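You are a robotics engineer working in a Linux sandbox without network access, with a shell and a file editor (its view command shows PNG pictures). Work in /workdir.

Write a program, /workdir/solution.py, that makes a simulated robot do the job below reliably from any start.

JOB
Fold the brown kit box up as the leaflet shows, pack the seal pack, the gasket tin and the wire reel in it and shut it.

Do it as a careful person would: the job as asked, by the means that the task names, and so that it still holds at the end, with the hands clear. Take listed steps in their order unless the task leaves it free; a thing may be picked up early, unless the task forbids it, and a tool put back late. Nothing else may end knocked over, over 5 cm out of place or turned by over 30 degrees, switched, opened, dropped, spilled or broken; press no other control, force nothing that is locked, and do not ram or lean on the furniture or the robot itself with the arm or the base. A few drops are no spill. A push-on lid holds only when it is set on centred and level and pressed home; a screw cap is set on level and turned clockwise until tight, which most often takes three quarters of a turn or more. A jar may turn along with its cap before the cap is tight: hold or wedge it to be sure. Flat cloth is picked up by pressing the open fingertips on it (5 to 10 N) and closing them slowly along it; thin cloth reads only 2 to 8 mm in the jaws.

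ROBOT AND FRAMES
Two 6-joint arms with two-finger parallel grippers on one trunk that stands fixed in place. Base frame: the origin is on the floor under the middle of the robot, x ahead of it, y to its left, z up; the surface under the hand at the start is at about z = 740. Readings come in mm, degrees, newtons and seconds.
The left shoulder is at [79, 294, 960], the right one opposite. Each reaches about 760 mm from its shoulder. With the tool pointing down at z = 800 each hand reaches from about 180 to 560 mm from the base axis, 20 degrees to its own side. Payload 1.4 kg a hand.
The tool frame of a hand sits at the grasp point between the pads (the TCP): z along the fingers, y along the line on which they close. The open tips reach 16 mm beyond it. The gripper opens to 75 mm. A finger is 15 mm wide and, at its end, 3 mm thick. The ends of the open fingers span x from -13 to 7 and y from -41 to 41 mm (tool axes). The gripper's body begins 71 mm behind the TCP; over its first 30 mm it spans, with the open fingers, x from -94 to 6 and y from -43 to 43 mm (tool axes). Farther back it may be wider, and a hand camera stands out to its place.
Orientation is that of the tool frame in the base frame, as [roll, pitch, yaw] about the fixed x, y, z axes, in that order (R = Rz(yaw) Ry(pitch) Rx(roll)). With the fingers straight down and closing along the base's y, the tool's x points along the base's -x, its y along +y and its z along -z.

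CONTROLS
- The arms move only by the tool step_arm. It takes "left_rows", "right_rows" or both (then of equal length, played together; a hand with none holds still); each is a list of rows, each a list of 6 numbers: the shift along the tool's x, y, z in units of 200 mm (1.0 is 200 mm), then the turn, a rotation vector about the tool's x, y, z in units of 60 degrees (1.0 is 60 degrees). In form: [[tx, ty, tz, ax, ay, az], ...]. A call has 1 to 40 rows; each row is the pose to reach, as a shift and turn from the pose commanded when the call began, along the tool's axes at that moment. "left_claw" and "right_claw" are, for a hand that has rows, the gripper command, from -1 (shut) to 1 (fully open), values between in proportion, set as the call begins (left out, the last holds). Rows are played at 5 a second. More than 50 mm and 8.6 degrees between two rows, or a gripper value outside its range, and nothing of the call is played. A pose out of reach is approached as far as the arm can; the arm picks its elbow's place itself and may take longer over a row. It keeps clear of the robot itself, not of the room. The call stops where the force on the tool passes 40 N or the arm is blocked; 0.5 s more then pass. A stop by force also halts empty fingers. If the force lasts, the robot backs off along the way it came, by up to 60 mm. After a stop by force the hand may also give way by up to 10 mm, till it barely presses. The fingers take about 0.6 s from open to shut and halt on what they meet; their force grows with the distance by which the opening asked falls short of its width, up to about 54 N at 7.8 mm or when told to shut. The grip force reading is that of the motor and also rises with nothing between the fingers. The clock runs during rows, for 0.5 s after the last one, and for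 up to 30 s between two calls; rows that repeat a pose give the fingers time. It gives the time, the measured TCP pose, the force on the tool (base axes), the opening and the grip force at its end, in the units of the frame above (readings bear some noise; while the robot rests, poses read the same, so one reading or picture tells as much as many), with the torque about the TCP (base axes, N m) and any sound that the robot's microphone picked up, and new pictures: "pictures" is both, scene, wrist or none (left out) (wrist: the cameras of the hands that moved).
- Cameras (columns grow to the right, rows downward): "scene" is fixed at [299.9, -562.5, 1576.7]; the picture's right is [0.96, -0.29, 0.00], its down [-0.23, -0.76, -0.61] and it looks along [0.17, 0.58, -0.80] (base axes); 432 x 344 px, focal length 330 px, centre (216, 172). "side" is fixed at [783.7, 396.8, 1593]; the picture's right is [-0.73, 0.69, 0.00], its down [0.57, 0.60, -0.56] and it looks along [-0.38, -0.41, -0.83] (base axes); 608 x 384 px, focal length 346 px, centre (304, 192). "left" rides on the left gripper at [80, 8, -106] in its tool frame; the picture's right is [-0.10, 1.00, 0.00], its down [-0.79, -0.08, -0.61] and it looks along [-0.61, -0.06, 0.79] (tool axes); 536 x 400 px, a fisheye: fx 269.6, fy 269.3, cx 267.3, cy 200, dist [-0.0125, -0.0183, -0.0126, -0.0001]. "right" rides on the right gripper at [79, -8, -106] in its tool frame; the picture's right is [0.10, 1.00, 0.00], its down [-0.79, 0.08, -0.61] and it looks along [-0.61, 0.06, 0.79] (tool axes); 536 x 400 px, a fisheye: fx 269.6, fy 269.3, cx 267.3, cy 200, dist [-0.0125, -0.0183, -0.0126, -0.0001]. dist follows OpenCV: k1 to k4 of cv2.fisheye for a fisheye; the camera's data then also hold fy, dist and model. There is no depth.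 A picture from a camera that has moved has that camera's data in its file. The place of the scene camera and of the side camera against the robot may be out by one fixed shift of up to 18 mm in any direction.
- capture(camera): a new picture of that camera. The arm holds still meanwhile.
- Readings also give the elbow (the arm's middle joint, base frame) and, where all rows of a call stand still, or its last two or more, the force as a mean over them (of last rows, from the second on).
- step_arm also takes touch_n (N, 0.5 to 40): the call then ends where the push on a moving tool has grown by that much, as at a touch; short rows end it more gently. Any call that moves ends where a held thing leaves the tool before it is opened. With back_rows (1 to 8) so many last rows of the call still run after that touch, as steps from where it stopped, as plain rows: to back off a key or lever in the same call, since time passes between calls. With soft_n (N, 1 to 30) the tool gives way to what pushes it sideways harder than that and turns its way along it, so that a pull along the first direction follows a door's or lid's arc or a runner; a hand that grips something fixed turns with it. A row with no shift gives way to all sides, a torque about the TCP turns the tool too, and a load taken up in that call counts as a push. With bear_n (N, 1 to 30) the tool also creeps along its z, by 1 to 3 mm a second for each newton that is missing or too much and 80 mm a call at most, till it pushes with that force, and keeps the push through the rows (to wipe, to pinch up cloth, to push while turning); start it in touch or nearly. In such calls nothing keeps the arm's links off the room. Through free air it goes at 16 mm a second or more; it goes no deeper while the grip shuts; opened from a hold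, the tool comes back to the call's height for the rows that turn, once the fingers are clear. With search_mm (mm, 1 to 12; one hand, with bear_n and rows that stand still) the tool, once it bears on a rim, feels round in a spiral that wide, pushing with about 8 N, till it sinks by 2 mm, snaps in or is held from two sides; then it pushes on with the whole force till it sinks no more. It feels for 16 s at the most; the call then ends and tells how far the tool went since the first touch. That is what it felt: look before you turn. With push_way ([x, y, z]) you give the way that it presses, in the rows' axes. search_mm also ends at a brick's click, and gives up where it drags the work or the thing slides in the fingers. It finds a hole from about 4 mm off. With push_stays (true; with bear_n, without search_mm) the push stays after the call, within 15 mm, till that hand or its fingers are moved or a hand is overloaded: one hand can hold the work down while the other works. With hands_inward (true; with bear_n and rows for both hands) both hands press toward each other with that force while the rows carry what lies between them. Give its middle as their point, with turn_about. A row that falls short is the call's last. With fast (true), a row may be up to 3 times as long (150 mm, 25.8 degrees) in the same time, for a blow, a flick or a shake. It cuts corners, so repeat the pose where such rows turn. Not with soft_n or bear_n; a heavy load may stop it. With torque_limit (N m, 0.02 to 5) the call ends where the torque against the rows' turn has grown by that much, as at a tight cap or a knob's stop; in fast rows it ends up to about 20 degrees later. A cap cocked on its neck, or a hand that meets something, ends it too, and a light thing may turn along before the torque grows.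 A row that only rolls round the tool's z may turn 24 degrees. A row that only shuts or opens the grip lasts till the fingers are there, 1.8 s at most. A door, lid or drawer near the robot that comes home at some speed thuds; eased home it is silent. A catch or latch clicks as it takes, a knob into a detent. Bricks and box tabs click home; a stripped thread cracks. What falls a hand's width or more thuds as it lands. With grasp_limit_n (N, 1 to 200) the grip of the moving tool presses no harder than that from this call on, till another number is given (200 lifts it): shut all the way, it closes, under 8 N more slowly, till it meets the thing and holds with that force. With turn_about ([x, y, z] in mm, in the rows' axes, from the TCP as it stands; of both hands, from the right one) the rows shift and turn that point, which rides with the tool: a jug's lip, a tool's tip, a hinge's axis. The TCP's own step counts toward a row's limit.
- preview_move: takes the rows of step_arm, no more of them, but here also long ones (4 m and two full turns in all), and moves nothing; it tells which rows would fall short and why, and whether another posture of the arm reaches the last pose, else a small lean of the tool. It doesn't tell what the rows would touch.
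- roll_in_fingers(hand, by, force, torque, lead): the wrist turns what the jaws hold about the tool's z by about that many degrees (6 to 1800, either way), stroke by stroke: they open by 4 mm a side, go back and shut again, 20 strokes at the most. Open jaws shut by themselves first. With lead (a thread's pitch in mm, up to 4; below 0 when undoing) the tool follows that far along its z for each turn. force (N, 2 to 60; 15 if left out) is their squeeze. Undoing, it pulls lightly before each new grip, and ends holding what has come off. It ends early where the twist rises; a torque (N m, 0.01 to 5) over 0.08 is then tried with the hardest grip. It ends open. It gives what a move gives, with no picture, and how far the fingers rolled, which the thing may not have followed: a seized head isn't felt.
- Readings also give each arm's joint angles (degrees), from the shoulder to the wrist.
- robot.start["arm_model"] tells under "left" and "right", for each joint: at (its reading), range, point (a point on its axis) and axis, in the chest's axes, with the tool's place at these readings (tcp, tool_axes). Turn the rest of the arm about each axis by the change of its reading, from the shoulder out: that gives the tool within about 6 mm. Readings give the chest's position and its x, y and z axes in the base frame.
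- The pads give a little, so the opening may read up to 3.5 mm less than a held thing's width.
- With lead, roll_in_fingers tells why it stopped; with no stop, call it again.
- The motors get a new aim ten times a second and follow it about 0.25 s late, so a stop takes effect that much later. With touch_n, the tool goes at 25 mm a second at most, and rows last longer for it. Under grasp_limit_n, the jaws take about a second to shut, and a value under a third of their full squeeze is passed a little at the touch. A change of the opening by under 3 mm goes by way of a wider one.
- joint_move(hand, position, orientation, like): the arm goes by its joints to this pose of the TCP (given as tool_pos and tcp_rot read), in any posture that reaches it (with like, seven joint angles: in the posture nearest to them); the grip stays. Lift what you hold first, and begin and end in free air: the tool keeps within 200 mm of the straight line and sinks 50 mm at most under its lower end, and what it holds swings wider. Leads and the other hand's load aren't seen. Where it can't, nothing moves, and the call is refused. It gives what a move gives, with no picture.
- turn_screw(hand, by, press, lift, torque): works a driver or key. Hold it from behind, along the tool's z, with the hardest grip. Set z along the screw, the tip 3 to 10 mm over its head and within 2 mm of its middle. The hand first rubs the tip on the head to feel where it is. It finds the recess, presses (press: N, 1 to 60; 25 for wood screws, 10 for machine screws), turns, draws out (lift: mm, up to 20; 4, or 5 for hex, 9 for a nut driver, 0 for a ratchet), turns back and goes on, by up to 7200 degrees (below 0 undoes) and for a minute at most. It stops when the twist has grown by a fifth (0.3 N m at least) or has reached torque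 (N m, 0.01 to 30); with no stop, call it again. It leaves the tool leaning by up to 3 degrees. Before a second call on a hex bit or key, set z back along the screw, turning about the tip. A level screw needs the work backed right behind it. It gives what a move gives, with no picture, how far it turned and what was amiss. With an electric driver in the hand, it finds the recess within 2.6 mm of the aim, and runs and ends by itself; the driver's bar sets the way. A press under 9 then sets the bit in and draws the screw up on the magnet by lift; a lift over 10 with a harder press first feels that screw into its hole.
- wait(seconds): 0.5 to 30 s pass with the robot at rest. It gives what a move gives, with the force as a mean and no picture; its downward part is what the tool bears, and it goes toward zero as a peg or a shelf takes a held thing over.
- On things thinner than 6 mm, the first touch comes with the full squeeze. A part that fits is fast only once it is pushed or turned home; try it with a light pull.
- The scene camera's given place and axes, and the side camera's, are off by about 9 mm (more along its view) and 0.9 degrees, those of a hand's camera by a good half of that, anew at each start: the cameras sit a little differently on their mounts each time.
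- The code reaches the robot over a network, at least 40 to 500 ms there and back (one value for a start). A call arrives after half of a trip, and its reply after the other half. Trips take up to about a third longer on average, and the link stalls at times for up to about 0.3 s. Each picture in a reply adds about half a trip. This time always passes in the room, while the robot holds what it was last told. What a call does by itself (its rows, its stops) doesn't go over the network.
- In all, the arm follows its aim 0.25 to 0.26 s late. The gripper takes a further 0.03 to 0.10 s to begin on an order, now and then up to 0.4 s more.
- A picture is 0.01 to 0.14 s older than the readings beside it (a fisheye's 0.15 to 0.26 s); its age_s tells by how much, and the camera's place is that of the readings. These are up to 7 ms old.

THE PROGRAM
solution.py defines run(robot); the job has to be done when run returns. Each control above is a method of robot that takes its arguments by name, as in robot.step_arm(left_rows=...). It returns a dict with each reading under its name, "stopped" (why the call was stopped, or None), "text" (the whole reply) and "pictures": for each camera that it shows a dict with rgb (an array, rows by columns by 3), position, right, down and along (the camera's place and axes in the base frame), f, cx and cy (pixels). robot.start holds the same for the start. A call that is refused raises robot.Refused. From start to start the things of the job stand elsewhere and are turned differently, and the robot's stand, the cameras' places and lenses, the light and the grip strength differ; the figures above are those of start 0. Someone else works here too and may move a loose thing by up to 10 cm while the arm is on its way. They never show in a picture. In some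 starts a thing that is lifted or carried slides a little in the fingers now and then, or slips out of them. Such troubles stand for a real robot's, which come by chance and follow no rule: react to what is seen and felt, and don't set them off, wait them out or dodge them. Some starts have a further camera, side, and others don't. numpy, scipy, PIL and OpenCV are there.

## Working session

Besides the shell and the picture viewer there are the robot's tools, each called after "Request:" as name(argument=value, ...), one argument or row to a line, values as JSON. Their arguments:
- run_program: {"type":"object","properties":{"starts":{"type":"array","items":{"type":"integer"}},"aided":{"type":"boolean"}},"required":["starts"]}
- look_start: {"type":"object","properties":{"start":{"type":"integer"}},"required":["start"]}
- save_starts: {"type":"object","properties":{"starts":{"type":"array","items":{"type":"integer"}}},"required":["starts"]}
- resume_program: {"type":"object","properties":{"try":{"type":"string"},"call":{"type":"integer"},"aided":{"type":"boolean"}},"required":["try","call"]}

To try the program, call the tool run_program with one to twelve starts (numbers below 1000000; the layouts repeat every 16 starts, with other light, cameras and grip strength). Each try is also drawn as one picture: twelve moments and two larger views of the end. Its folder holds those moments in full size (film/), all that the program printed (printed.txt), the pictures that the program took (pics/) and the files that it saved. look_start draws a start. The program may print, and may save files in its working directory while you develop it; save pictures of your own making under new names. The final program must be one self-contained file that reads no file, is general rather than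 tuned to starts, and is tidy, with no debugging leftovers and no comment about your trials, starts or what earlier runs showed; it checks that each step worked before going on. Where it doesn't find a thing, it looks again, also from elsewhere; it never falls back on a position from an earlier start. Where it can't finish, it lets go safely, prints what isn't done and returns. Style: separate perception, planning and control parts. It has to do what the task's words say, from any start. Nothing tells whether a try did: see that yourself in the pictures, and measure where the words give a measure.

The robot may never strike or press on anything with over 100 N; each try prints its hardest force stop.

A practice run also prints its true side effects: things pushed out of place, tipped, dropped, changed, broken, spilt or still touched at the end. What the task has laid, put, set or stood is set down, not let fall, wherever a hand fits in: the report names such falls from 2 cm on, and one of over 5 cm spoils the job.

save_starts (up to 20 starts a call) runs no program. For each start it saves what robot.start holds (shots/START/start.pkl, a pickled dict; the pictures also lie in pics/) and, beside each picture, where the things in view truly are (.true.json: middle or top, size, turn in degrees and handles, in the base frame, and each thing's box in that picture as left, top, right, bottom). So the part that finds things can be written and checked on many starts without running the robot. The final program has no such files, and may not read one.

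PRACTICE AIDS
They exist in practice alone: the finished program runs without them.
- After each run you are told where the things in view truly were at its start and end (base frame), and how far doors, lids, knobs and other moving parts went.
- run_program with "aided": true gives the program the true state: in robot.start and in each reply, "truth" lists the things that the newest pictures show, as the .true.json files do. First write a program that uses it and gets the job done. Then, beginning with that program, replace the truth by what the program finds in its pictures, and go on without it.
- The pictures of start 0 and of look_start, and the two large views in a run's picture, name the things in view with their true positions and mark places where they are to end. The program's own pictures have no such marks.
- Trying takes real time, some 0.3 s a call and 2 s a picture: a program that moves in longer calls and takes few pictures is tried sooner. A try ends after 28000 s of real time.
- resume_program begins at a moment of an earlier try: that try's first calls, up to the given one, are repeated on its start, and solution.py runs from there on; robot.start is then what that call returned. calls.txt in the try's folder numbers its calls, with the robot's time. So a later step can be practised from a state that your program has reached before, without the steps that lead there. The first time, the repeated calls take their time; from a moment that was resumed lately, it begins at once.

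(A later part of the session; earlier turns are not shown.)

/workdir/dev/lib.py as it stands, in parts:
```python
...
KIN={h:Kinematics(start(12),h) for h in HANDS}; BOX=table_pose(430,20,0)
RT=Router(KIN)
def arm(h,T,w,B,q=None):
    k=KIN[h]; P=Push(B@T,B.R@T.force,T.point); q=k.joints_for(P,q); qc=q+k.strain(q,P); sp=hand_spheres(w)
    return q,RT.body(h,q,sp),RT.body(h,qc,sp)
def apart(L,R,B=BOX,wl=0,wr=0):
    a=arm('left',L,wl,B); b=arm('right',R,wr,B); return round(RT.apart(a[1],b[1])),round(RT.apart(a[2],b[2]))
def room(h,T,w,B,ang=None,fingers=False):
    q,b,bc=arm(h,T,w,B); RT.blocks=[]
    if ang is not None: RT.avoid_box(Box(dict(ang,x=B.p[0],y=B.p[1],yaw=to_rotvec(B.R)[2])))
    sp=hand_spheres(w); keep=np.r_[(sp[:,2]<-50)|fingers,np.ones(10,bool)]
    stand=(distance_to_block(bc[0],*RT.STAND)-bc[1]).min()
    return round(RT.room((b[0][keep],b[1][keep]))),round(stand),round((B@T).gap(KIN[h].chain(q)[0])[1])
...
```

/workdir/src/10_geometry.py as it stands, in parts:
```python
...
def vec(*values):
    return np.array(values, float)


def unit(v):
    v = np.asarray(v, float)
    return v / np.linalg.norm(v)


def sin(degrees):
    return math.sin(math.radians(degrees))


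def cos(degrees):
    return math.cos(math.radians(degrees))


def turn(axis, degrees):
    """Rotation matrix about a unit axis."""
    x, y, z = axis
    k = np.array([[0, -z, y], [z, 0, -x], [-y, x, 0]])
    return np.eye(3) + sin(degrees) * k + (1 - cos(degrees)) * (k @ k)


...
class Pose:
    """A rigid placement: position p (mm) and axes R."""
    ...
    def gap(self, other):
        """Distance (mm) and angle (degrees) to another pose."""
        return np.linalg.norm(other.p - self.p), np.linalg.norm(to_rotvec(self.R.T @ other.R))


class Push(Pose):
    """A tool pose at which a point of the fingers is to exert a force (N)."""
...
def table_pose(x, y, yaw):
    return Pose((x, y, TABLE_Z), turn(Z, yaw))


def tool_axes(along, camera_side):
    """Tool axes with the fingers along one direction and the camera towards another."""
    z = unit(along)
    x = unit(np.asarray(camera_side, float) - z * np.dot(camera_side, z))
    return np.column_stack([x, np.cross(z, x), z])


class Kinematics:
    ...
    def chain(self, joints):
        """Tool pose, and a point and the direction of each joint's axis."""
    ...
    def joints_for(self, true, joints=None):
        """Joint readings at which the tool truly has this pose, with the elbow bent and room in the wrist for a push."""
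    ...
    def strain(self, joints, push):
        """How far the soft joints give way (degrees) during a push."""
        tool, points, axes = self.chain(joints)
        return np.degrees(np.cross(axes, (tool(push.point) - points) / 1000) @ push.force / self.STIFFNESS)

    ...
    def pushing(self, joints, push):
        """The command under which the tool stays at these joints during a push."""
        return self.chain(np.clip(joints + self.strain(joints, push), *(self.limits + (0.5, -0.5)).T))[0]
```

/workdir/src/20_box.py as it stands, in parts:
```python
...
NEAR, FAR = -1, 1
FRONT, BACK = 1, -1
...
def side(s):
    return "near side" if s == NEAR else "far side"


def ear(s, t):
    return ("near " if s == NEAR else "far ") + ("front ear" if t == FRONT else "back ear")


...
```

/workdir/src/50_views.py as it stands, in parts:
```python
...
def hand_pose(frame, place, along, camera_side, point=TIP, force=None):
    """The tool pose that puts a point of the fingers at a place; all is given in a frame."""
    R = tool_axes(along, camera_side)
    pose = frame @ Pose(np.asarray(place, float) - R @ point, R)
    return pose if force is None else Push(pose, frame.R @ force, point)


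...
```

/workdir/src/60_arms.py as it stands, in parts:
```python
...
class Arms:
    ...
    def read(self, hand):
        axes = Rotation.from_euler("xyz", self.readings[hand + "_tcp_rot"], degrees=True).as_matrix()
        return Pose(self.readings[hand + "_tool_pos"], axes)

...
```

```bash
cd /workdir && sed -n '288,303p' runs/060_start0/calls.txt | cut -c1-260; echo; sed -n '248,262p' runs/060_start12/calls.txt | cut -c1-200; grep -n "click" runs/057*/dev.txt runs/05[89]*/dev.txt; grep -n -B12 -A3 "click" runs/037*/printed.txt | cut -c1-220 | head -60
```

```text
288 734.2 s capture
289 758.7 s step_arm
290 762.5 s step_arm
291 771.6 s step_arm
292 772.5 s step_arm
293 775.3 s step_arm
294 779.7 s step_arm
295 781.4 s step_arm
296 782.9 s step_arm
297 785.8 s step_arm
298 787.9 s step_arm
299 789.6 s step_arm
300 791.0 s step_arm
301 794.1 s step_arm
302 798.3 s step_arm
303 800.0 s step_arm

248 647.7 s step_arm
249 651.0 s step_arm
250 660.0 s step_arm
251 660.9 s step_arm
252 663.7 s step_arm
253 667.5 s step_arm
254 669.0 s step_arm
255 670.6 s step_arm
256 673.2 s step_arm
257 675.6 s step_arm
258 677.2 s step_arm
259 678.4 s step_arm
260 681.3 s step_arm
261 684.9 s step_arm
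262 686.7 s step_arm
runs/057_start0/dev.txt:28:  # 267 ['heard: click, click']
runs/057_start2/dev.txt:28:  # 268 ['heard: click, click']
1-l tip[-0.5 48.3 83.4] F[1.  1.  0.1] [243]  nFE=89 fFE=89 FW=86 WT=42 IW=15 box427,44,2
2-l tip[-1.  41.1 23.4] F[-0.8 -0.1  2.8] [245]  nS=90 fS=90 nFE=93 fFE=93 FW=90 WT=94 IW=38 box427,44,2
3-l tip[ 0.1 73.3 23.4] F[-0.  -0.4 -1.6] 20.1 [247] shut nFE=90 fFE=90 FW=89 WT=96 IW=63 box427,44,2
4-l tip[-0.6 76.1 25.1] F[ 1.5 -1.3  1.9] 8.7 [249] hard nS=88 fS=88 FW=90 WT=71 IW=109 box427,44,2
5-l tip[-0.4 76.5 25.1] F[-1.2  0.7  0.3] 9.4 [251] soft  box427,44,2
6-l tip[-0.3 78.2 22.9] F[-0.7  0.1  9.7] 9.4 [253] 10 WT=73 IW=108 box427,44,2
7:  # 254 ['heard: click, click']
8-l tip[-0.4 78.4 15.6] F[ 0.7 -1.4 13.5] 9.1 [255] 18 WT=81 IW=100 box427,44,2
9-l tip[-1.3 79.2  2.5] F[ 1.2 -2.3 16.5] 9.3 [257] 26 IW=99 box427,44,2
10-[261] free  box427,44,2
```

```bash
cd /workdir && sed -n '/^def hand_pose/,/^def /p' src/10_geometry.py src/40_plan.py src/52_folds.py | head -40; cat src/40_plan.py; sed -n '/^class Kinematics/,$p' src/10_geometry.py
```

```text
# ---------------------------------------------------------------- planning: free paths

def hand_spheres(opening):
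    """Spheres (x, y, z, radius) in the tool frame that cover a hand."""
    spheres = [(x, y, -86, 19) for x in (-79, -44, -9) for y in (-28, 0, 28)]
    spheres += [(-44, 0, z, 31) for z in (-118, -145, -175)]
    spheres += [(x, 0, -122, 9) for x in (0, 20, 40, 60)] + [(83, 0, -117, 20)]
    for sign in (-1, 1):
        spheres += [(x, sign * (opening / 2 + 12), -64, 13) for x in (-84, -64, -44, -24, -4)]
        for height, radius in ((3, 3), (10, 4), (20, 5), (32, 6), (46, 8), (60, 9)):
            for x in np.linspace(6 - radius, min(6 - radius, radius - 0.87 * height), 1 + height // 15):
                spheres.append((x, sign * (opening / 2 + 0.8 * radius), 16 - height, radius))
    return np.array(spheres, float)


def distance_to_block(points, low, high):
    outside = np.maximum(np.maximum(low - points, points - high), 0)
    return np.sqrt((outside * outside).sum(-1))


class Router:
    """Finds joint paths on which the arms keep clear of each other, their stand, the table and what is on it."""

    STAND = (vec(-100, -415, 830), vec(202, 415, 896))
    MARGIN = 14

    def __init__(self, kinematics):
        self.kinematics = kinematics
        self.blocks = []

    def avoid(self, box, table, places):
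        """Keeps the arms off the box, the leaflet and the items at these places."""
        self.blocks = [(box.panels[name].inverse(), panel.outline.min(0) - CARD / 2 * Z, panel.outline.max(0) + CARD / 2 * Z)
                       for name, panel in PANELS.items()]
        for item, place in places.items():
            half = vec(item.length, item.width, 0) / 2
            self.blocks.append((place.inverse(), -half, half + item.height * Z))
        if table is not None:
            leaflet = table_pose(table.foot[0], 0, -math.degrees(math.atan(table.foot[1]))) @ Pose(R=turn(Y, 35))
            self.blocks.append((leaflet.inverse(), vec(0, -450, 0), vec(200, 300, 330)))

    def rest(self, hand):
        """Joints that hold a hand up on its own side."""
        y = 250 if hand == "left" else -250
        return self.kinematics[hand].solve(Pose((370, y, 930), tool_axes((0.25, 0, -1), -X)))[0]

    def body(self, hand, joints, spheres):
        kinematics = self.kinematics[hand]
        read, points, axes = kinematics.chain(joints)
        true = kinematics.true_pose(joints)
        points = points + true.p - read.p
        wrist = true((-44, 0, -166))
        motor = axes[4] * np.sign(axes[4] @ (points[4] - wrist))
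        arm = [wrist + motor * 45, wrist + motor * 68] + [points[3] + (points[2] - points[3]) * k / 7 for k in range(8)]
        return np.vstack([true(spheres[:, :3]), arm]), np.r_[spheres[:, 3], 35, 35, 44, [37] * 7]

    def room(self, body, floor=TABLE_Z + CARD):
        """Clearance of an arm from the floor under it, the stand and the things to avoid."""
        centres, radii = body
        gaps = [centres[:, 2] - floor, distance_to_block(centres, *self.STAND)]
        gaps += [distance_to_block(frame(centres), low, high) for frame, low, high in self.blocks]
        return (np.min(gaps, 0) - radii).min()

    @staticmethod
    def apart(a, b):
        return (np.linalg.norm(a[0][:, None] - b[0], axis=-1) - a[1][:, None] - b[1]).min()

    def raised(self, hand, joints, height):
        """Joints with the tool this much higher, leaning outwards where the wrist needs it."""
        kinematics = self.kinematics[hand]
        tool, _, axes = kinematics.chain(joints)
        for lean in (0, 10, 20, 30):
            higher, miss = kinematics.solve(Pose(tool.p + height * Z, turn(axes[3], -lean) @ tool.R), joints)
            if miss < 1:
                break
        return higher

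    def route(self, hand, start, goal, height, by_rest=False):
        """Joint angles in steps of at most 5 degrees."""
        stops = [start, goal]
        if height:
            tops = [self.kinematics[hand].chain(q)[0].p[2] for q in stops]
            stops[1:1] = [self.raised(hand, q, max(0, min(tops) + height - top)) for q, top in zip(stops, tops)]
        if by_rest:
            stops.insert(len(stops) // 2, self.rest(hand))
        path = [start]
        for a, b in zip(stops, stops[1:]):
            steps = max(math.ceil((np.abs(b - a) * (1.3, 1.3, 1.3, 1, 1, 0.7)).max() / 5), 1)
            path += [a + (b - a) * k / steps for k in range(1, steps + 1)]
        return path

    def plan(self, now, goals, spheres):
        """Equally long joint paths for both arms; an arm without a goal stays."""
        routes = {}
        for hand in HANDS:
            options = [(0, False), (50, False), (110, False), (180, False), (80, True), (180, True)]
            paths = (self.route(hand, now[hand], goals[hand], *o) for o in options) if hand in goals else [[now[hand]]]
            scored = []
            for path in paths:
                bodies = [self.body(hand, joints, spheres[hand]) for joints in path]
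                rooms = [self.room(body) for body in bodies]
                scored.append((min(rooms) - min(self.MARGIN, rooms[0], rooms[-1]), path, bodies))
            best = max(score for score, _, _ in scored)
            routes[hand] = [(path, bodies) for score, path, bodies in scored if score >= min(best, -1)]
        choices = []
        for left, left_bodies in routes["left"]:
            for right, right_bodies in routes["right"]:
                steps, gap = self.interleave(left_bodies, right_bodies)
                plan = {"left": [left[i] for i, _ in steps], "right": [right[j] for _, j in steps]}
                choices.append((min(gap, -1), -len(steps), plan))
                if gap >= -1:
                    break
            if choices[-1][0] >= -1:
                break
        return max(choices, key=lambda choice: choice[:2])[2]

    def interleave(self, left, right):
        """Steps through two paths, one arm waiting for the other where needed, and the clearance that is missing."""
        gaps = np.array([[self.apart(a, b) for b in right] for a in left])
        gaps -= min(2 * self.MARGIN, gaps[0, 0], gaps[-1, -1])
        cost = np.full((len(left) + 1, len(right) + 1), np.inf)
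        cost[0, 0] = 0
        for i in range(len(left)):
            for j in range(len(right)):
                cost[i + 1, j + 1] = 1 + min(gaps[i, j], 0) ** 2 + min(cost[i, j], cost[i, j + 1], cost[i + 1, j])
        steps = [(len(left) - 1, len(right) - 1)]
        while steps[0] != (0, 0):
            i, j = steps[0]
            steps.insert(0, min([(i - 1, j - 1), (i - 1, j), (i, j - 1)], key=lambda s: cost[s[0] + 1, s[1] + 1]))
        return steps, min(gaps[step] for step in steps)
class Kinematics:
    """One arm as its motors see it, and a calibrated map to where the tool truly is."""

    # prior spread of: joint zeros, sag per N m, foot of the arm, camera mount
    SPREAD = np.array([2.5] * 6 + [0.05, 0.08, 0.08, 0.6, 0.6, 0.2] + [6] * 3 + [0.6] * 3 + [5] * 3 + [0.5] * 3)

    STIFFNESS = vec(80, 80, 80, 10, 10, 10)  # N m per radian

    def __init__(self, start, hand):
        model = start["arm_model"][hand]
        used = [i for i, axis in enumerate(model["axis"]) if np.linalg.norm(axis) > 0.5]
        chest = Pose(start["chest position"], np.array(start["chest axes"]).T)
        self.used = used
        self.home = np.array(model["at"])[used]
        self.limits = np.array(model["range"])[used]
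        self.points = chest(np.array(model["point"])[used])
        self.axes = [unit(chest.R @ model["axis"][i]) for i in used]
        axes = Rotation.from_matrix(chest.R @ np.array(model["tool_axes"]).T).as_matrix()
        self.tool = Pose(chest(model["tcp"]), axes)
        self.errors = np.zeros(len(self.SPREAD))
        self.mount = Pose()
        self.tool_in_camera = Pose()

    def chain(self, joints):
        """Tool pose, and a point and the direction of each joint's axis."""
        R, t, points, axes = np.eye(3), np.zeros(3), [], []
        for point, axis, angle in zip(self.points, self.axes, joints - self.home):
            p, a = R @ point + t, R @ axis
            step = turn(a, angle)
            R, t = step @ R, step @ (t - p) + p
            points.append(p)
            axes.append(a)
        return Pose(t, R) @ self.tool, np.array(points), np.array(axes)

    def solve(self, pose, joints=None, spare=0):
        """Joint angles for a pose, and by how much they miss it. At a limit the tool leans about its fingertips."""
        joints = np.array(self.home if joints is None else joints, float)
        low, high = self.limits[:, 0] + spare, self.limits[:, 1] - spare
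        weights = np.ones(6)
        for _ in range(40):
            tool, points, axes = self.chain(joints)
            tip = tool(TIP)
            miss = np.r_[pose(TIP) - tip, 3.5 * to_rotvec(pose.R @ tool.R.T)]
            jacobian = np.vstack([np.cross(axes, tip - points).T, 200 * axes.T]) * weights[:, None]
            for _ in range(4):
                step = np.degrees(np.linalg.solve(jacobian.T @ jacobian + 30 * np.eye(6), jacobian.T @ (miss * weights)))
                held = ((joints >= high) & (step > 0)) | ((joints <= low) & (step < 0))
                if not held.any():
                    break
                jacobian[:, np.flatnonzero(held)[-1]] = 0
                jacobian[3:] *= 0.1 / weights[3]
                weights[3:] = 0.1
            joints = np.clip(joints + step * min(1, 20 / (np.abs(step).max() + 1e-9)), low, high)
            if np.abs(step).max() < 0.02:
                break
        return joints, np.linalg.norm(miss)

    def posture(self, joints):
        """Joint angles together with the rough gravity torque on each joint."""
        tool, points, axes = self.chain(joints)
        masses = [(tool((-44, 0, -110)), 10, 6), (points[3], 12, 3), (points[2], 16, 2)]
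        torques = np.zeros(6)
        for centre, weight, carried_by in masses:
            arms = centre - points[:carried_by]
            torques[:carried_by] += weight * (arms[:, 0] * axes[:carried_by, 1] - arms[:, 1] * axes[:carried_by, 0]) / 1000
        return joints, torques

    def camera_pose(self, posture, errors=None):
        errors = self.errors if errors is None else errors
        joints, torques = posture
        tool = self.chain(joints + errors[:6] + errors[6:12] * torques)[0]
        centre = Pose((400, 0, 800))
        foot = centre @ small_pose(errors[12:18]) @ centre.inverse()
        return foot @ tool @ Pose(errors[18:21]) @ self.mount @ Pose(R=from_rotvec(errors[21:24]))

    def true_pose(self, joints):
        return self.camera_pose(self.posture(joints)) @ self.tool_in_camera

    def joints_for(self, true, joints=None):
        """Joint readings at which the tool truly has this pose, with the elbow bent and room in the wrist for a push."""
        spare = vec(2, 2, 26, 2, 2, 2)
        joints = self.solve(true, joints, spare)[0]
        for _ in range(3):
            spare[3] = 2 + max(0, self.strain(joints, true)[3])
            joints = self.solve(self.chain(joints)[0] @ self.true_pose(joints).inverse() @ true, joints, spare)[0]
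        return joints

    def strain(self, joints, push):
        """How far the soft joints give way (degrees) during a push."""
        tool, points, axes = self.chain(joints)
        return np.degrees(np.cross(axes, (tool(push.point) - points) / 1000) @ push.force / self.STIFFNESS)

    def force_for(self, joints, shift):
        """The force that it takes to move the tips by this much against the soft joints."""
        tool, points, axes = self.chain(joints)
        levers = np.cross(axes, tool(TIP) - points)
        return np.linalg.solve(levers.T @ (levers / self.STIFFNESS[:, None]), shift) * 1000

    def pushing(self, joints, push):
        """The command under which the tool stays at these joints during a push."""
        return self.chain(np.clip(joints + self.strain(joints, push), *(self.limits + (0.5, -0.5)).T))[0]
```

```bash
cd /workdir && grep -n -A12 "^def hand_pose\|^def tool_axes" src/*.py | cut -d- -f3- | head -40; cat > /tmp/s1.py <<'E'
exec(open('/workdir/dev/lib.py').read())
import itertools
ang={side(NEAR):88,side(FAR):88,'front wall':90,'wall top':68,'inner wall':112,'lid':16,'flap':17}
for s in (NEAR,FAR):
    for t in (FRONT,BACK): ang[ear(s,t)]=89
Bs=[table_pose(408,18,0),table_pose(482,28,-4)]
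Ls={}
for u,lean,tilt in itertools.product((-55,-30,0,30,55),(0,0.1,0.3,0.5),(0,)):
    T=hand_pose(Pose(),(u,78,16),(lean,sin(tilt),-cos(tilt)),-X,force=(0,0,-10))
    r=[room('left',T,9,B,ang) for B in Bs]
    if min(x[0] for x in r)>8 and max(x[2] for x in r)<5 and min(x[1] for x in r)>8: Ls[u,lean,tilt]=[arm('left',T,9,B) for B in Bs]
Rs={}
for u,lu,lv,cs in itertools.product((-72,-50,50,72),(0,0.15,0.35,0.6),(0.25,0.45,0.65),(-110,-90,-65,-45,45,65,90,110)):
    T=hand_pose(Pose(),(u,75,54),(lu,lv,-1),(-cos(cs),sin(cs),0),force=(0,0,-24))
    r=[room('right',T,0,B,ang) for B in Bs]
    if min(x[0] for x in r)>8 and max(x[2] for x in r)<5 and min(x[1] for x in r)>8: Rs[u,lu,lv,cs]=[arm('right',T,0,B) for B in Bs]
print(len(Ls),len(Rs))
res=[]
for a,L in Ls.items():
    for b,R in Rs.items():
        g=[min(RT.apart(l[1],r[1]),RT.apart(l[2],r[2])) for l,r in zip(L,R)]
        res.append((round(min(g)),a,b))
res.sort(reverse=True)
for r in res[:25]: print(r)
print()
for key in Ls:
    print(next(r for r in res if r[1]==key))
E
time python3 /tmp/s1.py
```

```text
src/10_geometry.py:103:def tool_axes(along, camera_side):
    """Tool axes with the fingers along one direction and the camera towards another."""
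    z = unit(along)
    x = unit(np.asarray(camera_side, float) - z * np.dot(camera_side, z))
    return np.column_stack([x, np.cross(z, x), z])


class Kinematics:
    """One arm as its motors see it, and a calibrated map to where the tool truly is."""

    # prior spread of: joint zeros, sag per N m, foot of the arm, camera mount
    SPREAD = np.array([2.5] * 6 + [0.05, 0.08, 0.08, 0.6, 0.6, 0.2] + [6] * 3 + [0.6] * 3 + [5] * 3 + [0.5] * 3)


src/50_views.py:5:def hand_pose(frame, place, along, camera_side, point=TIP, force=None):
    """The tool pose that puts a point of the fingers at a place; all is given in a frame."""
    R = tool_axes(along, camera_side)
    pose = frame @ Pose(np.asarray(place, float) - R @ point, R)
    return pose if force is None else Push(pose, frame.R @ force, point)


def view(frame, u, v, z, lean_u, lean_v, swing):
    """A pose for looking; the camera is swung anticlockwise from the robot's side of the hand."""
    return hand_pose(frame, (u, v, z), (lean_u, lean_v, -1), turn(Z, swing) @ -X)


def view_pair(frame, u, v, z, lean_u, lean_v, swing):Traceback (most recent call last):
  File "/tmp/s1.py", line 10, in <module>
    r=[room('left',T,9,B,ang) for B in Bs]
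       ~~~~^^^^^^^^^^^^^^^^^^
  File "<string>", line 13, in room
AttributeError: 'Router' object has no attribute 'avoid_box'

real	0m1.607s
user	0m1.206s
sys	0m0.181s
```

```bash
cd /workdir && sed -i 's/RT.avoid_box(Box(dict(ang,x=B.p\[0\],y=B.p\[1\],yaw=to_rotvec(B.R)\[2\])))/RT.avoid(Box(dict(ang,x=B.p[0],y=B.p[1],yaw=to_rotvec(B.R)[2])),None,{})/' dev/lib.py && time python3 /tmp/s1.py
```

```text
16 162
(25, (0, 0, 0), (-72, 0, 0.65, 65))
(24, (30, 0.1, 0), (-50, 0, 0.65, 65))
(23, (55, 0.1, 0), (-50, 0.6, 0.65, 65))
(23, (30, 0, 0), (-50, 0, 0.65, 65))
(23, (0, 0.1, 0), (-72, 0.15, 0.65, 65))
(22, (30, 0.3, 0), (-50, 0.15, 0.65, 65))
(22, (0, 0, 0), (-72, 0.15, 0.65, 65))
(21, (0, 0.3, 0), (-50, 0.6, 0.65, 65))
(20, (55, 0.1, 0), (-72, 0.15, 0.65, 65))
(20, (30, 0.1, 0), (-50, 0.15, 0.65, 65))
(20, (30, 0, 0), (-50, 0.15, 0.65, 65))
(19, (0, 0.1, 0), (-50, 0.6, 0.65, 65))
(18, (55, 0.1, 0), (-50, 0.6, 0.65, 45))
(18, (55, 0.1, 0), (-50, 0, 0.65, 65))
(18, (30, 0.1, 0), (-72, 0, 0.65, 65))
(18, (30, 0, 0), (-50, 0.6, 0.65, 65))
(18, (30, 0, 0), (-72, 0.15, 0.65, 65))
(18, (30, 0, 0), (-72, 0, 0.65, 65))
(18, (0, 0.1, 0), (-72, 0, 0.65, 65))
(18, (0, 0, 0), (-50, 0.15, 0.65, 65))
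(17, (55, 0.1, 0), (-50, 0.15, 0.65, 65))
(17, (55, 0.1, 0), (-72, 0, 0.65, 65))
(17, (30, 0.5, 0), (-50, 0.6, 0.65, 65))
(17, (30, 0.5, 0), (-50, 0.6, 0.65, 45))
(17, (30, 0.3, 0), (-72, 0, 0.65, 65))

(0, (-55, 0, 0), (-72, 0.15, 0.65, 65))
(-8, (-55, 0.1, 0), (-72, 0.15, 0.65, 65))
(15, (-30, 0, 0), (-72, 0.15, 0.65, 65))
(9, (-30, 0.1, 0), (-72, 0.15, 0.65, 65))
(-2, (-30, 0.3, 0), (-50, 0.6, 0.65, 65))
(25, (0, 0, 0), (-72, 0, 0.65, 65))
(23, (0, 0.1, 0), (-72, 0.15, 0.65, 65))
(21, (0, 0.3, 0), (-50, 0.6, 0.65, 65))
(6, (0, 0.5, 0), (-50, 0.6, 0.65, 65))
(23, (30, 0, 0), (-50, 0, 0.65, 65))
(24, (30, 0.1, 0), (-50, 0, 0.65, 65))
(22, (30, 0.3, 0), (-50, 0.15, 0.65, 65))
(17, (30, 0.5, 0), (-50, 0.6, 0.65, 65))
(23, (55, 0.1, 0), (-50, 0.6, 0.65, 65))
(16, (55, 0.3, 0), (-50, 0, 0.65, 65))
(13, (55, 0.5, 0), (-50, 0, 0.65, 65))
real	0m27.034s
user	0m27.056s
sys	0m0.124s
```

```bash
cd /workdir && sed -i 's/(-72,-50,50,72),(0,0.15,0.35,0.6),(0.25,0.45,0.65),(-110,-90,-65,-45,45,65,90,110)/(-60,-40,-20,40),(0,0.2,0.4,0.7),(0.8,0.95,1.1,1.3),(45,65,80,90,105)/; s/(u,75,54)/(u,88,56)/; s/(-55,-30,0,30,55),(0,0.1,0.3,0.5)/(0,25,50),(0.1,0.25)/' /tmp/s1.py && time python3 /tmp/s1.py
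```

```text
6 131
(35, (25, 0.1, 0), (-40, 0.4, 1.3, 80))
(34, (50, 0.1, 0), (-20, 0.4, 1.3, 80))
(32, (50, 0.1, 0), (-40, 0.2, 1.3, 80))
(32, (50, 0.1, 0), (-40, 0, 1.3, 65))
(32, (25, 0.1, 0), (-40, 0.4, 1.3, 65))
(30, (50, 0.25, 0), (-20, 0.4, 1.3, 80))
(30, (50, 0.1, 0), (-20, 0.4, 1.3, 65))
(30, (50, 0.1, 0), (-40, 0.4, 1.3, 80))
(30, (50, 0.1, 0), (-60, 0.4, 1.3, 65))
(30, (25, 0.1, 0), (-60, 0.2, 1.3, 65))
(30, (25, 0.1, 0), (-60, 0, 1.3, 65))
(29, (50, 0.25, 0), (-20, 0.4, 1.1, 80))
(29, (50, 0.1, 0), (-20, 0.7, 1.3, 80))
(29, (50, 0.1, 0), (-40, 0.2, 1.3, 65))
(29, (50, 0.1, 0), (-60, 0.2, 1.3, 65))
(29, (50, 0.1, 0), (-60, 0, 1.3, 65))
(29, (25, 0.1, 0), (-40, 0.4, 1.1, 80))
(29, (0, 0.1, 0), (-60, 0.4, 1.3, 65))
(28, (50, 0.1, 0), (-20, 0.2, 1.3, 80))
(28, (50, 0.1, 0), (-20, 0.2, 1.3, 65))
(28, (25, 0.25, 0), (-60, 0.2, 1.3, 65))
(28, (25, 0.1, 0), (-60, 0.4, 1.3, 65))
(27, (50, 0.25, 0), (-20, 0.4, 1.3, 65))
(27, (50, 0.25, 0), (-40, 0.2, 1.3, 80))
(27, (50, 0.1, 0), (-20, 0.4, 1.1, 80))

(29, (0, 0.1, 0), (-60, 0.4, 1.3, 65))
(22, (0, 0.25, 0), (-60, 0.4, 1.3, 65))
(35, (25, 0.1, 0), (-40, 0.4, 1.3, 80))
(28, (25, 0.25, 0), (-60, 0.2, 1.3, 65))
(34, (50, 0.1, 0), (-20, 0.4, 1.3, 80))
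(30, (50, 0.25, 0), (-20, 0.4, 1.3, 80))
real	0m22.215s
user	0m22.073s
sys	0m0.112s
```

```bash
cd /workdir && ls runs/057_start3 old; grep -n -A22 "def roll_in" dev/man.py | cut -c1-220; for s in 0 2 3 5 11 12; do echo "--- $s"; sed -n '/== 7/,/== 8/p' runs/057_start$s/dev.txt | cut -c1-170 | head -6; done
```

```text
old:
35_flat.py
a1.py
a2.py
a3.py
base.py
cam.py
e1.py
e2.py
flat.py
kin.py
man.py
rig1.py
rig2.py

runs/057_start3:
calls.txt
dev.txt
film
film.png
ins.pkl
log.pkl
pics
printed.txt
solution.py
state_0.pkl
state_1.pkl
state_2.pkl
state_3.pkl
state_4.pkl
state_5.pkl
state_6.pkl
state_7.pkl
121:def roll_in(g):
122-    H=Hold(g,'right',(-20,-35),(.1,.62,-1),(-1,0,0),20); w=52; pt=(3,-w/2,16)
123-    L=lambda v,z,tilt,F=None: at(g,(0,v,z),(0.1,-sin(tilt),-cos(tilt)),(-1,0,0),pt,F and (0,)+F)
124-    g.travel({'right':H.pose(25),'left':L(130,80,28)},{'left':w,'right':0})
125-    g.follow({'right':H.down()},step=8)
126-    g.follow({'left':[L(108,84,28,(-1,0)),L(80,88,26,(-1.5,0)),L(52,82,22,(-2,-1))]},step=12); print(g.st('left',pt),end=' '); g.peek()
127-    g.follow({'left':[L(*k) for k in ((41,68,14,(-2,-4)),(37,53,6,(-.5,-5)),(36,40,0,(0,-5)),(38,26,0,(1,-5)))]},step=6,hold=1); print(g.st('left',pt),end=' '); g.peek()
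128-    C=lambda v,z,F=None: at(g,(0,v,z),(.1,0,-1),(-1,0,0),TIP,F)
129-    g.follow({'left':[C(78,24)]},{'left':0},step=2,hold=6,grasp_limit_n=20); print(g.st('left'),g.opening('left'),end=' '); g.peek('shut')
130-    g.follow({'left':[C(78,24)]},{'left':0},hold=3,grasp_limit_n=200); print(g.st('left'),g.opening('left'),end=' '); g.peek('hard')
131-    g.follow({'left':[C(78,24)]},{'left':0},hold=3,grasp_limit_n=12); print(g.st('left'),g.opening('left'),end=' '); g.peek('soft')
132-    for f in (10,18,26):
133-        g.follow({'left':[C(78,20,(0,0,-f))]},step=5,hold=1); print(g.st('left'),g.opening('left'),end=' '); g.peek(f)
134-    g.follow({'left':[C(78,18)]},{'left':30},hold=2,grasp_limit_n=200); g.follow({'left':[C(78,80)]}); g.peek('free',('side','left'))
135-    return H
136-def LA(bw,lid,fl=0,**k): return {'back wall':bw,'lid':lid,'flap':fl,**k}
137-def flap_grip(g,bw,lid,fl,back=0,u=-20,F=None):
138-    R=tool_axes((.1,1,0),(-1,0,0)); T=g.box@panel_pose('flap',LA(bw,lid,fl))@Pose(vec(u,-298-back,1.5)-R@TIP,R)
139-    return T if F is None else Push(T,g.box.R@vec(*F))
140-def wing_grip(g,s,a,A,lam=10,r=30,back=0):
141-    R=tool_axes((-s*sin(lam),cos(lam),0),(-s,0,0)); p=vec(s*(82+r),-248-back,1.5)
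142-    return g.box@panel_pose(wing(s),dict(A,**{wing(s):a}))@Pose(p-R@TIP,R)
143-def redo_ears(g,top=157):
--- 0
== 7 lock the inner wall call 257 real 1105
  # 267 ['heard: click, click']
[274] t689 n2 q0.83 at 471,27,-2.8 err -6.2,1.4,0.2 FW=88/90 WT=75/82 IW=100/97 nS=87/89 nFE=84/90 fS=90/89 fFE=84/90
== 8 raise the back wall call 274 real 1186
--- 2
== 7 lock the inner wall call 259 real 1022
  # 268 ['heard: click, click']
[275] t638 n2 q0.82 at 418,17,-4.7 err -1.1,-11.0,-2.7 FW=88/90 WT=74/80 IW=100/99 nS=87/89 nFE=84/90 fS=89/89 fFE=84/90
== 8 raise the back wall call 275 real 1087
--- 3
== 7 lock the inner wall call 254 real 1001
[274] t657 n4 q0.82 at 426,11,-1.0 err -4.5,-9.0,-1.0 FW=52/53 WT=3/36 IW=103/70 nS=79/80 nFE=86/86 fS=80/79 fFE=76/86
[294] t711 n4 q0.78 at 425,14,-1.0 err -5.3,-9.1,-1.0 FW=27/23 WT=-3/33 IW=100/66 nS=78/78 nFE=89/86 fS=79/79 fFE=89/86
[314] t770 n4 q0.78 at 425,16,-1.2 err -5.4,-8.7,-1.2 FW=27/23 WT=-2/34 IW=100/66 nS=78/78 nFE=89/86 fS=78/78 fFE=89/86
('FAILED', Failed('it did not work in 3 tries'))
== end 7 call 314 clock 770 real 1286
--- 5
== 7 lock the inner wall call 254 real 1096
  # 265 ['stopped in row 2 (left hand): the force on the tool passed its limit at 40 N (the readings are from after the ']
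  MISHAP ('stopped in row 2 (left hand): the force on the tool passed its limit at 40 N (the readings are from after the stop); the commanded pose is now the measured one
  anchor left [4.6 1. ] [2.5 0.3] False
  anchor right [8.6 2.3] [2.6 0.3] False
[277] t714 n4 q0.70 at 455,31,-2.6 err -2.3,-6.7,-0.6 FW=52/53 WT=75/38 IW=25/66 nS=78/78 nFE=88/86 fS=80/80 fFE=88/86
--- 11
== 7 lock the inner wall call 280 real 1118
[300] t687 n4 q0.81 at 412,17,-0.9 err -1.1,-4.9,-0.9 FW=52/54 WT=6/35 IW=99/70 nS=77/77 nFE=88/85 fS=79/80 fFE=75/87
[320] t742 n4 q0.78 at 412,18,-1.0 err -1.5,-4.5,-1.0 FW=25/21 WT=1/30 IW=95/67 nS=77/76 nFE=89/86 fS=79/80 fFE=90/87
[340] t803 n4 q0.78 at 412,22,-1.3 err -1.4,-4.2,-1.3 FW=25/21 WT=3/32 IW=97/70 nS=76/76 nFE=89/85 fS=79/80 fFE=89/86
('FAILED', Failed('it did not work in 3 tries'))
== end 7 call 340 clock 803 real 1412
--- 12
== 7 lock the inner wall call 213 real 940
[233] t596 n4 q0.80 at 422,35,-0.5 err -8.0,-0.4,-0.5 FW=53/53 WT=1/40 IW=102/63 nS=79/80 nFE=75/86 fS=79/80 fFE=75/86
[253] t656 n4 q0.74 at 422,34,-0.4 err -8.4,-1.1,-0.4 FW=24/20 WT=13/40 IW=95/68 nS=79/78 nFE=89/86 fS=79/79 fFE=89/86
[273] t719 n4 q0.78 at 422,35,-0.5 err -8.4,-1.4,-0.5 FW=20/17 WT=6/35 IW=88/61 nS=78/78 nFE=89/86 fS=79/79 fFE=87/84
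('FAILED', Failed('it did not work in 3 tries'))
== end 7 call 273 clock 719 real 1254
```

```bash
cd /workdir && grep -n -A24 "def lock_front(self, attempt" runs/057_start3/solution.py | cut -d- -f2- | cut -c1-170; sed -n '255,268p' runs/057_start5/calls.txt | tr '\n' ';'; grep -n "click" -r runs/0[3-5]*/printed.txt | head
```

```text
1768:    def lock_front(self, attempt):
        """Rolls the inner wall in with one finger, squeezes the doubled wall and presses its tabs home."""
        box, arms, pin = self.box, self.arms, Pin("right", -20, -35, (0.1, 0.62, -1), force=20)
        with self.pinned(pin, astride(box, 132, 80, -28, -26), 52) as hand:
            arms.follow({hand: [astride(box, v, z, tilt, -26, force) for v, z, tilt, force in
                                ((108, 84, -28, (-1, 0)), (80, 88, -26, (-1.5, 0)), (52, 82, -22, (-2, -1)))]}, step=12)
            arms.follow({hand: [astride(box, v, z, tilt, -26, force) for v, z, tilt, force in
                                ((41, 68, -14, (-2, -4)), (37, 53, -6, (-0.5, -5)), (36, 40, 0, (0, -5)), (38, 26, 0, (1, -5)))]},
                        step=6, hold=1)
            for squeeze, hold in ((20, 6), (200, 3), (15, 3)):
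                self.squeeze(pin, astride(box, 78, 24, 0), 0, step=2, hold=hold, grasp_limit_n=squeeze)
            for push in (12, 20, 27):
                if not self.tabs_home():
                    arms.follow({hand: [astride(box, 78, 20, 0, force=(0, -push))]}, step=5, hold=1)
            arms.follow({hand: [astride(box, 78, 20, 0)]}, {hand: 30}, hold=2, grasp_limit_n=200)
            arms.follow({hand: [astride(box, 78, 80, 0)]})

    def tabs_home(self):
        return self.arms.clicks >= 2

    def press_tabs(self, v):
        """Presses on top of the doubled wall, over its inner half."""
        box, arms, hand = self.box, self.arms, "left"
        above, contact = astride(box, v, 80, -5), astride(box, v, 53, -5)
        arms.travel({hand: above, other_hand(hand): None}, {hand: 0})
255 661.8 s step_arm;256 665.5 s step_arm;257 668.1 s step_arm;258 671.5 s step_arm;259 675.6 s step_arm;260 677.2 s step_arm;261 678.9 s step_arm;262 681.7 s step_arm;263 683.9 s step_arm;264 686.0 s step_arm;265 687.1 s step_arm;266 689.1 s step_arm;267 690.9 s step_arm;268 692.8 s step_arm;runs/037_start12/printed.txt:7:  # 254 ['heard: click, click']
```

```bash
cd /workdir && cat > /tmp/s2.py <<'E'
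exec(open('/workdir/dev/lib.py').read())
import itertools
ang={side(NEAR):88,side(FAR):88,'front wall':90,'wall top':68,'inner wall':112,'lid':16,'flap':17}
for s in (NEAR,FAR):
    for t in (FRONT,BACK): ang[ear(s,t)]=89
Bs=[table_pose(408,18,0),table_pose(482,28,-4)]
def off(h,T,B):
    k=KIN[h]; P=Push(B@T,B.R@T.force,T.point); q=k.joints_for(P); c=k.pushing(q,P); return vec(*c.gap(k.chain(q)[0])).round(), k.strain(q,P).round()
for B in Bs:
    print('pin',off('right',hand_pose(Pose(),(-55,-22,3),(0.1,0.72,-1),-X,force=(0,0,-20)),B))
    print('vert',off('left',hand_pose(Pose(),(0,78,20),(0.1,0,-1),-X,force=(0,0,-34)),B))
    for tilt in (55,62,70): print('side',tilt,off('right',hand_pose(Pose(),(-55,85,57),(0.15,sin(tilt),-cos(tilt)),-X,force=(0,0,-15)),B))
    for lv in (0.95,1.3): print('flare',lv,off('right',hand_pose(Pose(),(-55,85,57),(0.3,lv,-1),(-cos(80),sin(80),0),force=(0,0,-15)),B))
Ls={}
for u,lean,tilt in itertools.product((0,25,40),(0.1,),(-5,0,5)):
    T=hand_pose(Pose(),(u,78,22),(lean,sin(tilt),-cos(tilt)),-X,force=(0,0,-8))
    Ls[u,lean,tilt]=[arm('left',T,9,B) for B in Bs]
Rs={}
for u,lu,tilt,cs in itertools.product((-70,-55,-40,-25),(0,0.15,0.35),(50,56,62,70),(-40,-20,0,20,40)):
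    a=vec(lu,sin(tilt),-cos(tilt)); R=tool_axes(a,-X); T=hand_pose(Pose(),(u,84,57),a,turn(unit(a),cs)@R[:,0],force=(0,0,-15))
    r=[room('right',T,0,B,ang) for B in Bs]
    if min(x[0] for x in r)>6 and max(x[2] for x in r)<5 and min(x[1] for x in r)>8: Rs[u,lu,tilt,cs]=[arm('right',T,0,B) for B in Bs],min(x[0] for x in r)
print(len(Ls),len(Rs))
res=[]
for a,L in Ls.items():
    for b,(R,rm) in Rs.items():
        g=[min(RT.apart(l[1],r[1]),RT.apart(l[2],r[2])) for l,r in zip(L,R)]
        res.append((round(min(g)),a,b,rm))
res.sort(reverse=True)
for key in Ls:
    for tilt in (56,62,70): print(next((r for r in res if r[1]==key and r[2][2]==tilt),None),end=' ')
    print()
E
time python3 /tmp/s2.py
```

```text
pin (array([96., 18.]), array([ 0.,  5.,  3.,  6., 11., -3.]))
vert (array([93., 11.]), array([ 0.,  9.,  5., -4.,  3.,  0.]))
side 55 (array([108.,  20.]), array([ 0.,  5.,  3., 12.,  8., -3.]))
side 62 (array([106.,  20.]), array([ 0.,  5.,  3., 12.,  7., -4.]))
side 70 (array([102.,  20.]), array([ 0.,  5.,  3., 13.,  6., -4.]))
flare 0.95 (array([120.,  22.]), array([ 0.,  5.,  3., 14.,  7., -2.]))
flare 1.3 (array([117.,  23.]), array([ 0.,  5.,  3., 14.,  8., -2.]))
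pin (array([112.,  19.]), array([ 0.,  6.,  4.,  7., 11., -3.]))
vert (array([118.,  13.]), array([ 0., 11.,  5., -4.,  2.,  0.]))
side 55 (array([121.,  21.]), array([ 0.,  6.,  3., 12.,  8., -3.]))
side 62 (array([121.,  21.]), array([ 0.,  6.,  3., 12.,  7., -4.]))
side 70 (array([118.,  21.]), array([ 0.,  6.,  3., 13.,  6., -4.]))
flare 0.95 (array([134.,  23.]), array([ 0.,  6.,  4., 14.,  7., -2.]))
flare 1.3 (array([132.,  24.]), array([ 0.,  6.,  3., 14.,  8., -2.]))
9 175
(41, (0, 0.1, -5), (-70, 0.15, 56, 40), 10) (36, (0, 0.1, -5), (-70, 0, 62, 40), 11) (25, (0, 0.1, -5), (-55, 0.35, 70, -20), 8) 
(33, (0, 0.1, 0), (-70, 0.15, 56, 40), 10) (29, (0, 0.1, 0), (-55, 0.15, 62, 40), 10) (20, (0, 0.1, 0), (-55, 0.15, 70, 0), 13) 
(25, (0, 0.1, 5), (-70, 0.15, 56, 40), 10) (25, (0, 0.1, 5), (-55, 0.15, 62, 40), 10) (16, (0, 0.1, 5), (-55, 0, 70, 20), 17) 
(47, (25, 0.1, -5), (-40, 0.35, 56, 40), 10) (53, (25, 0.1, -5), (-55, 0.15, 62, 40), 10) (40, (25, 0.1, -5), (-40, 0.35, 70, 0), 9) 
(39, (25, 0.1, 0), (-40, 0.35, 56, 40), 10) (45, (25, 0.1, 0), (-55, 0.15, 62, 40), 10) (34, (25, 0.1, 0), (-40, 0.15, 70, 20), 17) 
(31, (25, 0.1, 5), (-55, 0.15, 56, 40), 13) (37, (25, 0.1, 5), (-55, 0.15, 62, 40), 10) (27, (25, 0.1, 5), (-25, 0.35, 70, 20), 13) 
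(47, (40, 0.1, -5), (-25, 0.35, 56, 40), 13) (53, (40, 0.1, -5), (-40, 0.15, 62, 40), 17) (48, (40, 0.1, -5), (-40, 0.15, 70, 20), 17) 
(39, (40, 0.1, 0), (-25, 0.35, 56, 40), 13) (46, (40, 0.1, 0), (-55, 0.15, 62, 40), 10) (42, (40, 0.1, 0), (-25, 0.35, 70, 20), 13) 
(30, (40, 0.1, 5), (-40, 0.15, 56, 40), 18) (38, (40, 0.1, 5), (-25, 0.35, 62, 40), 12) (38, (40, 0.1, 5), (-25, 0.35, 70, 20), 13) 
real	0m20.216s
user	0m19.852s
sys	0m0.192s
```

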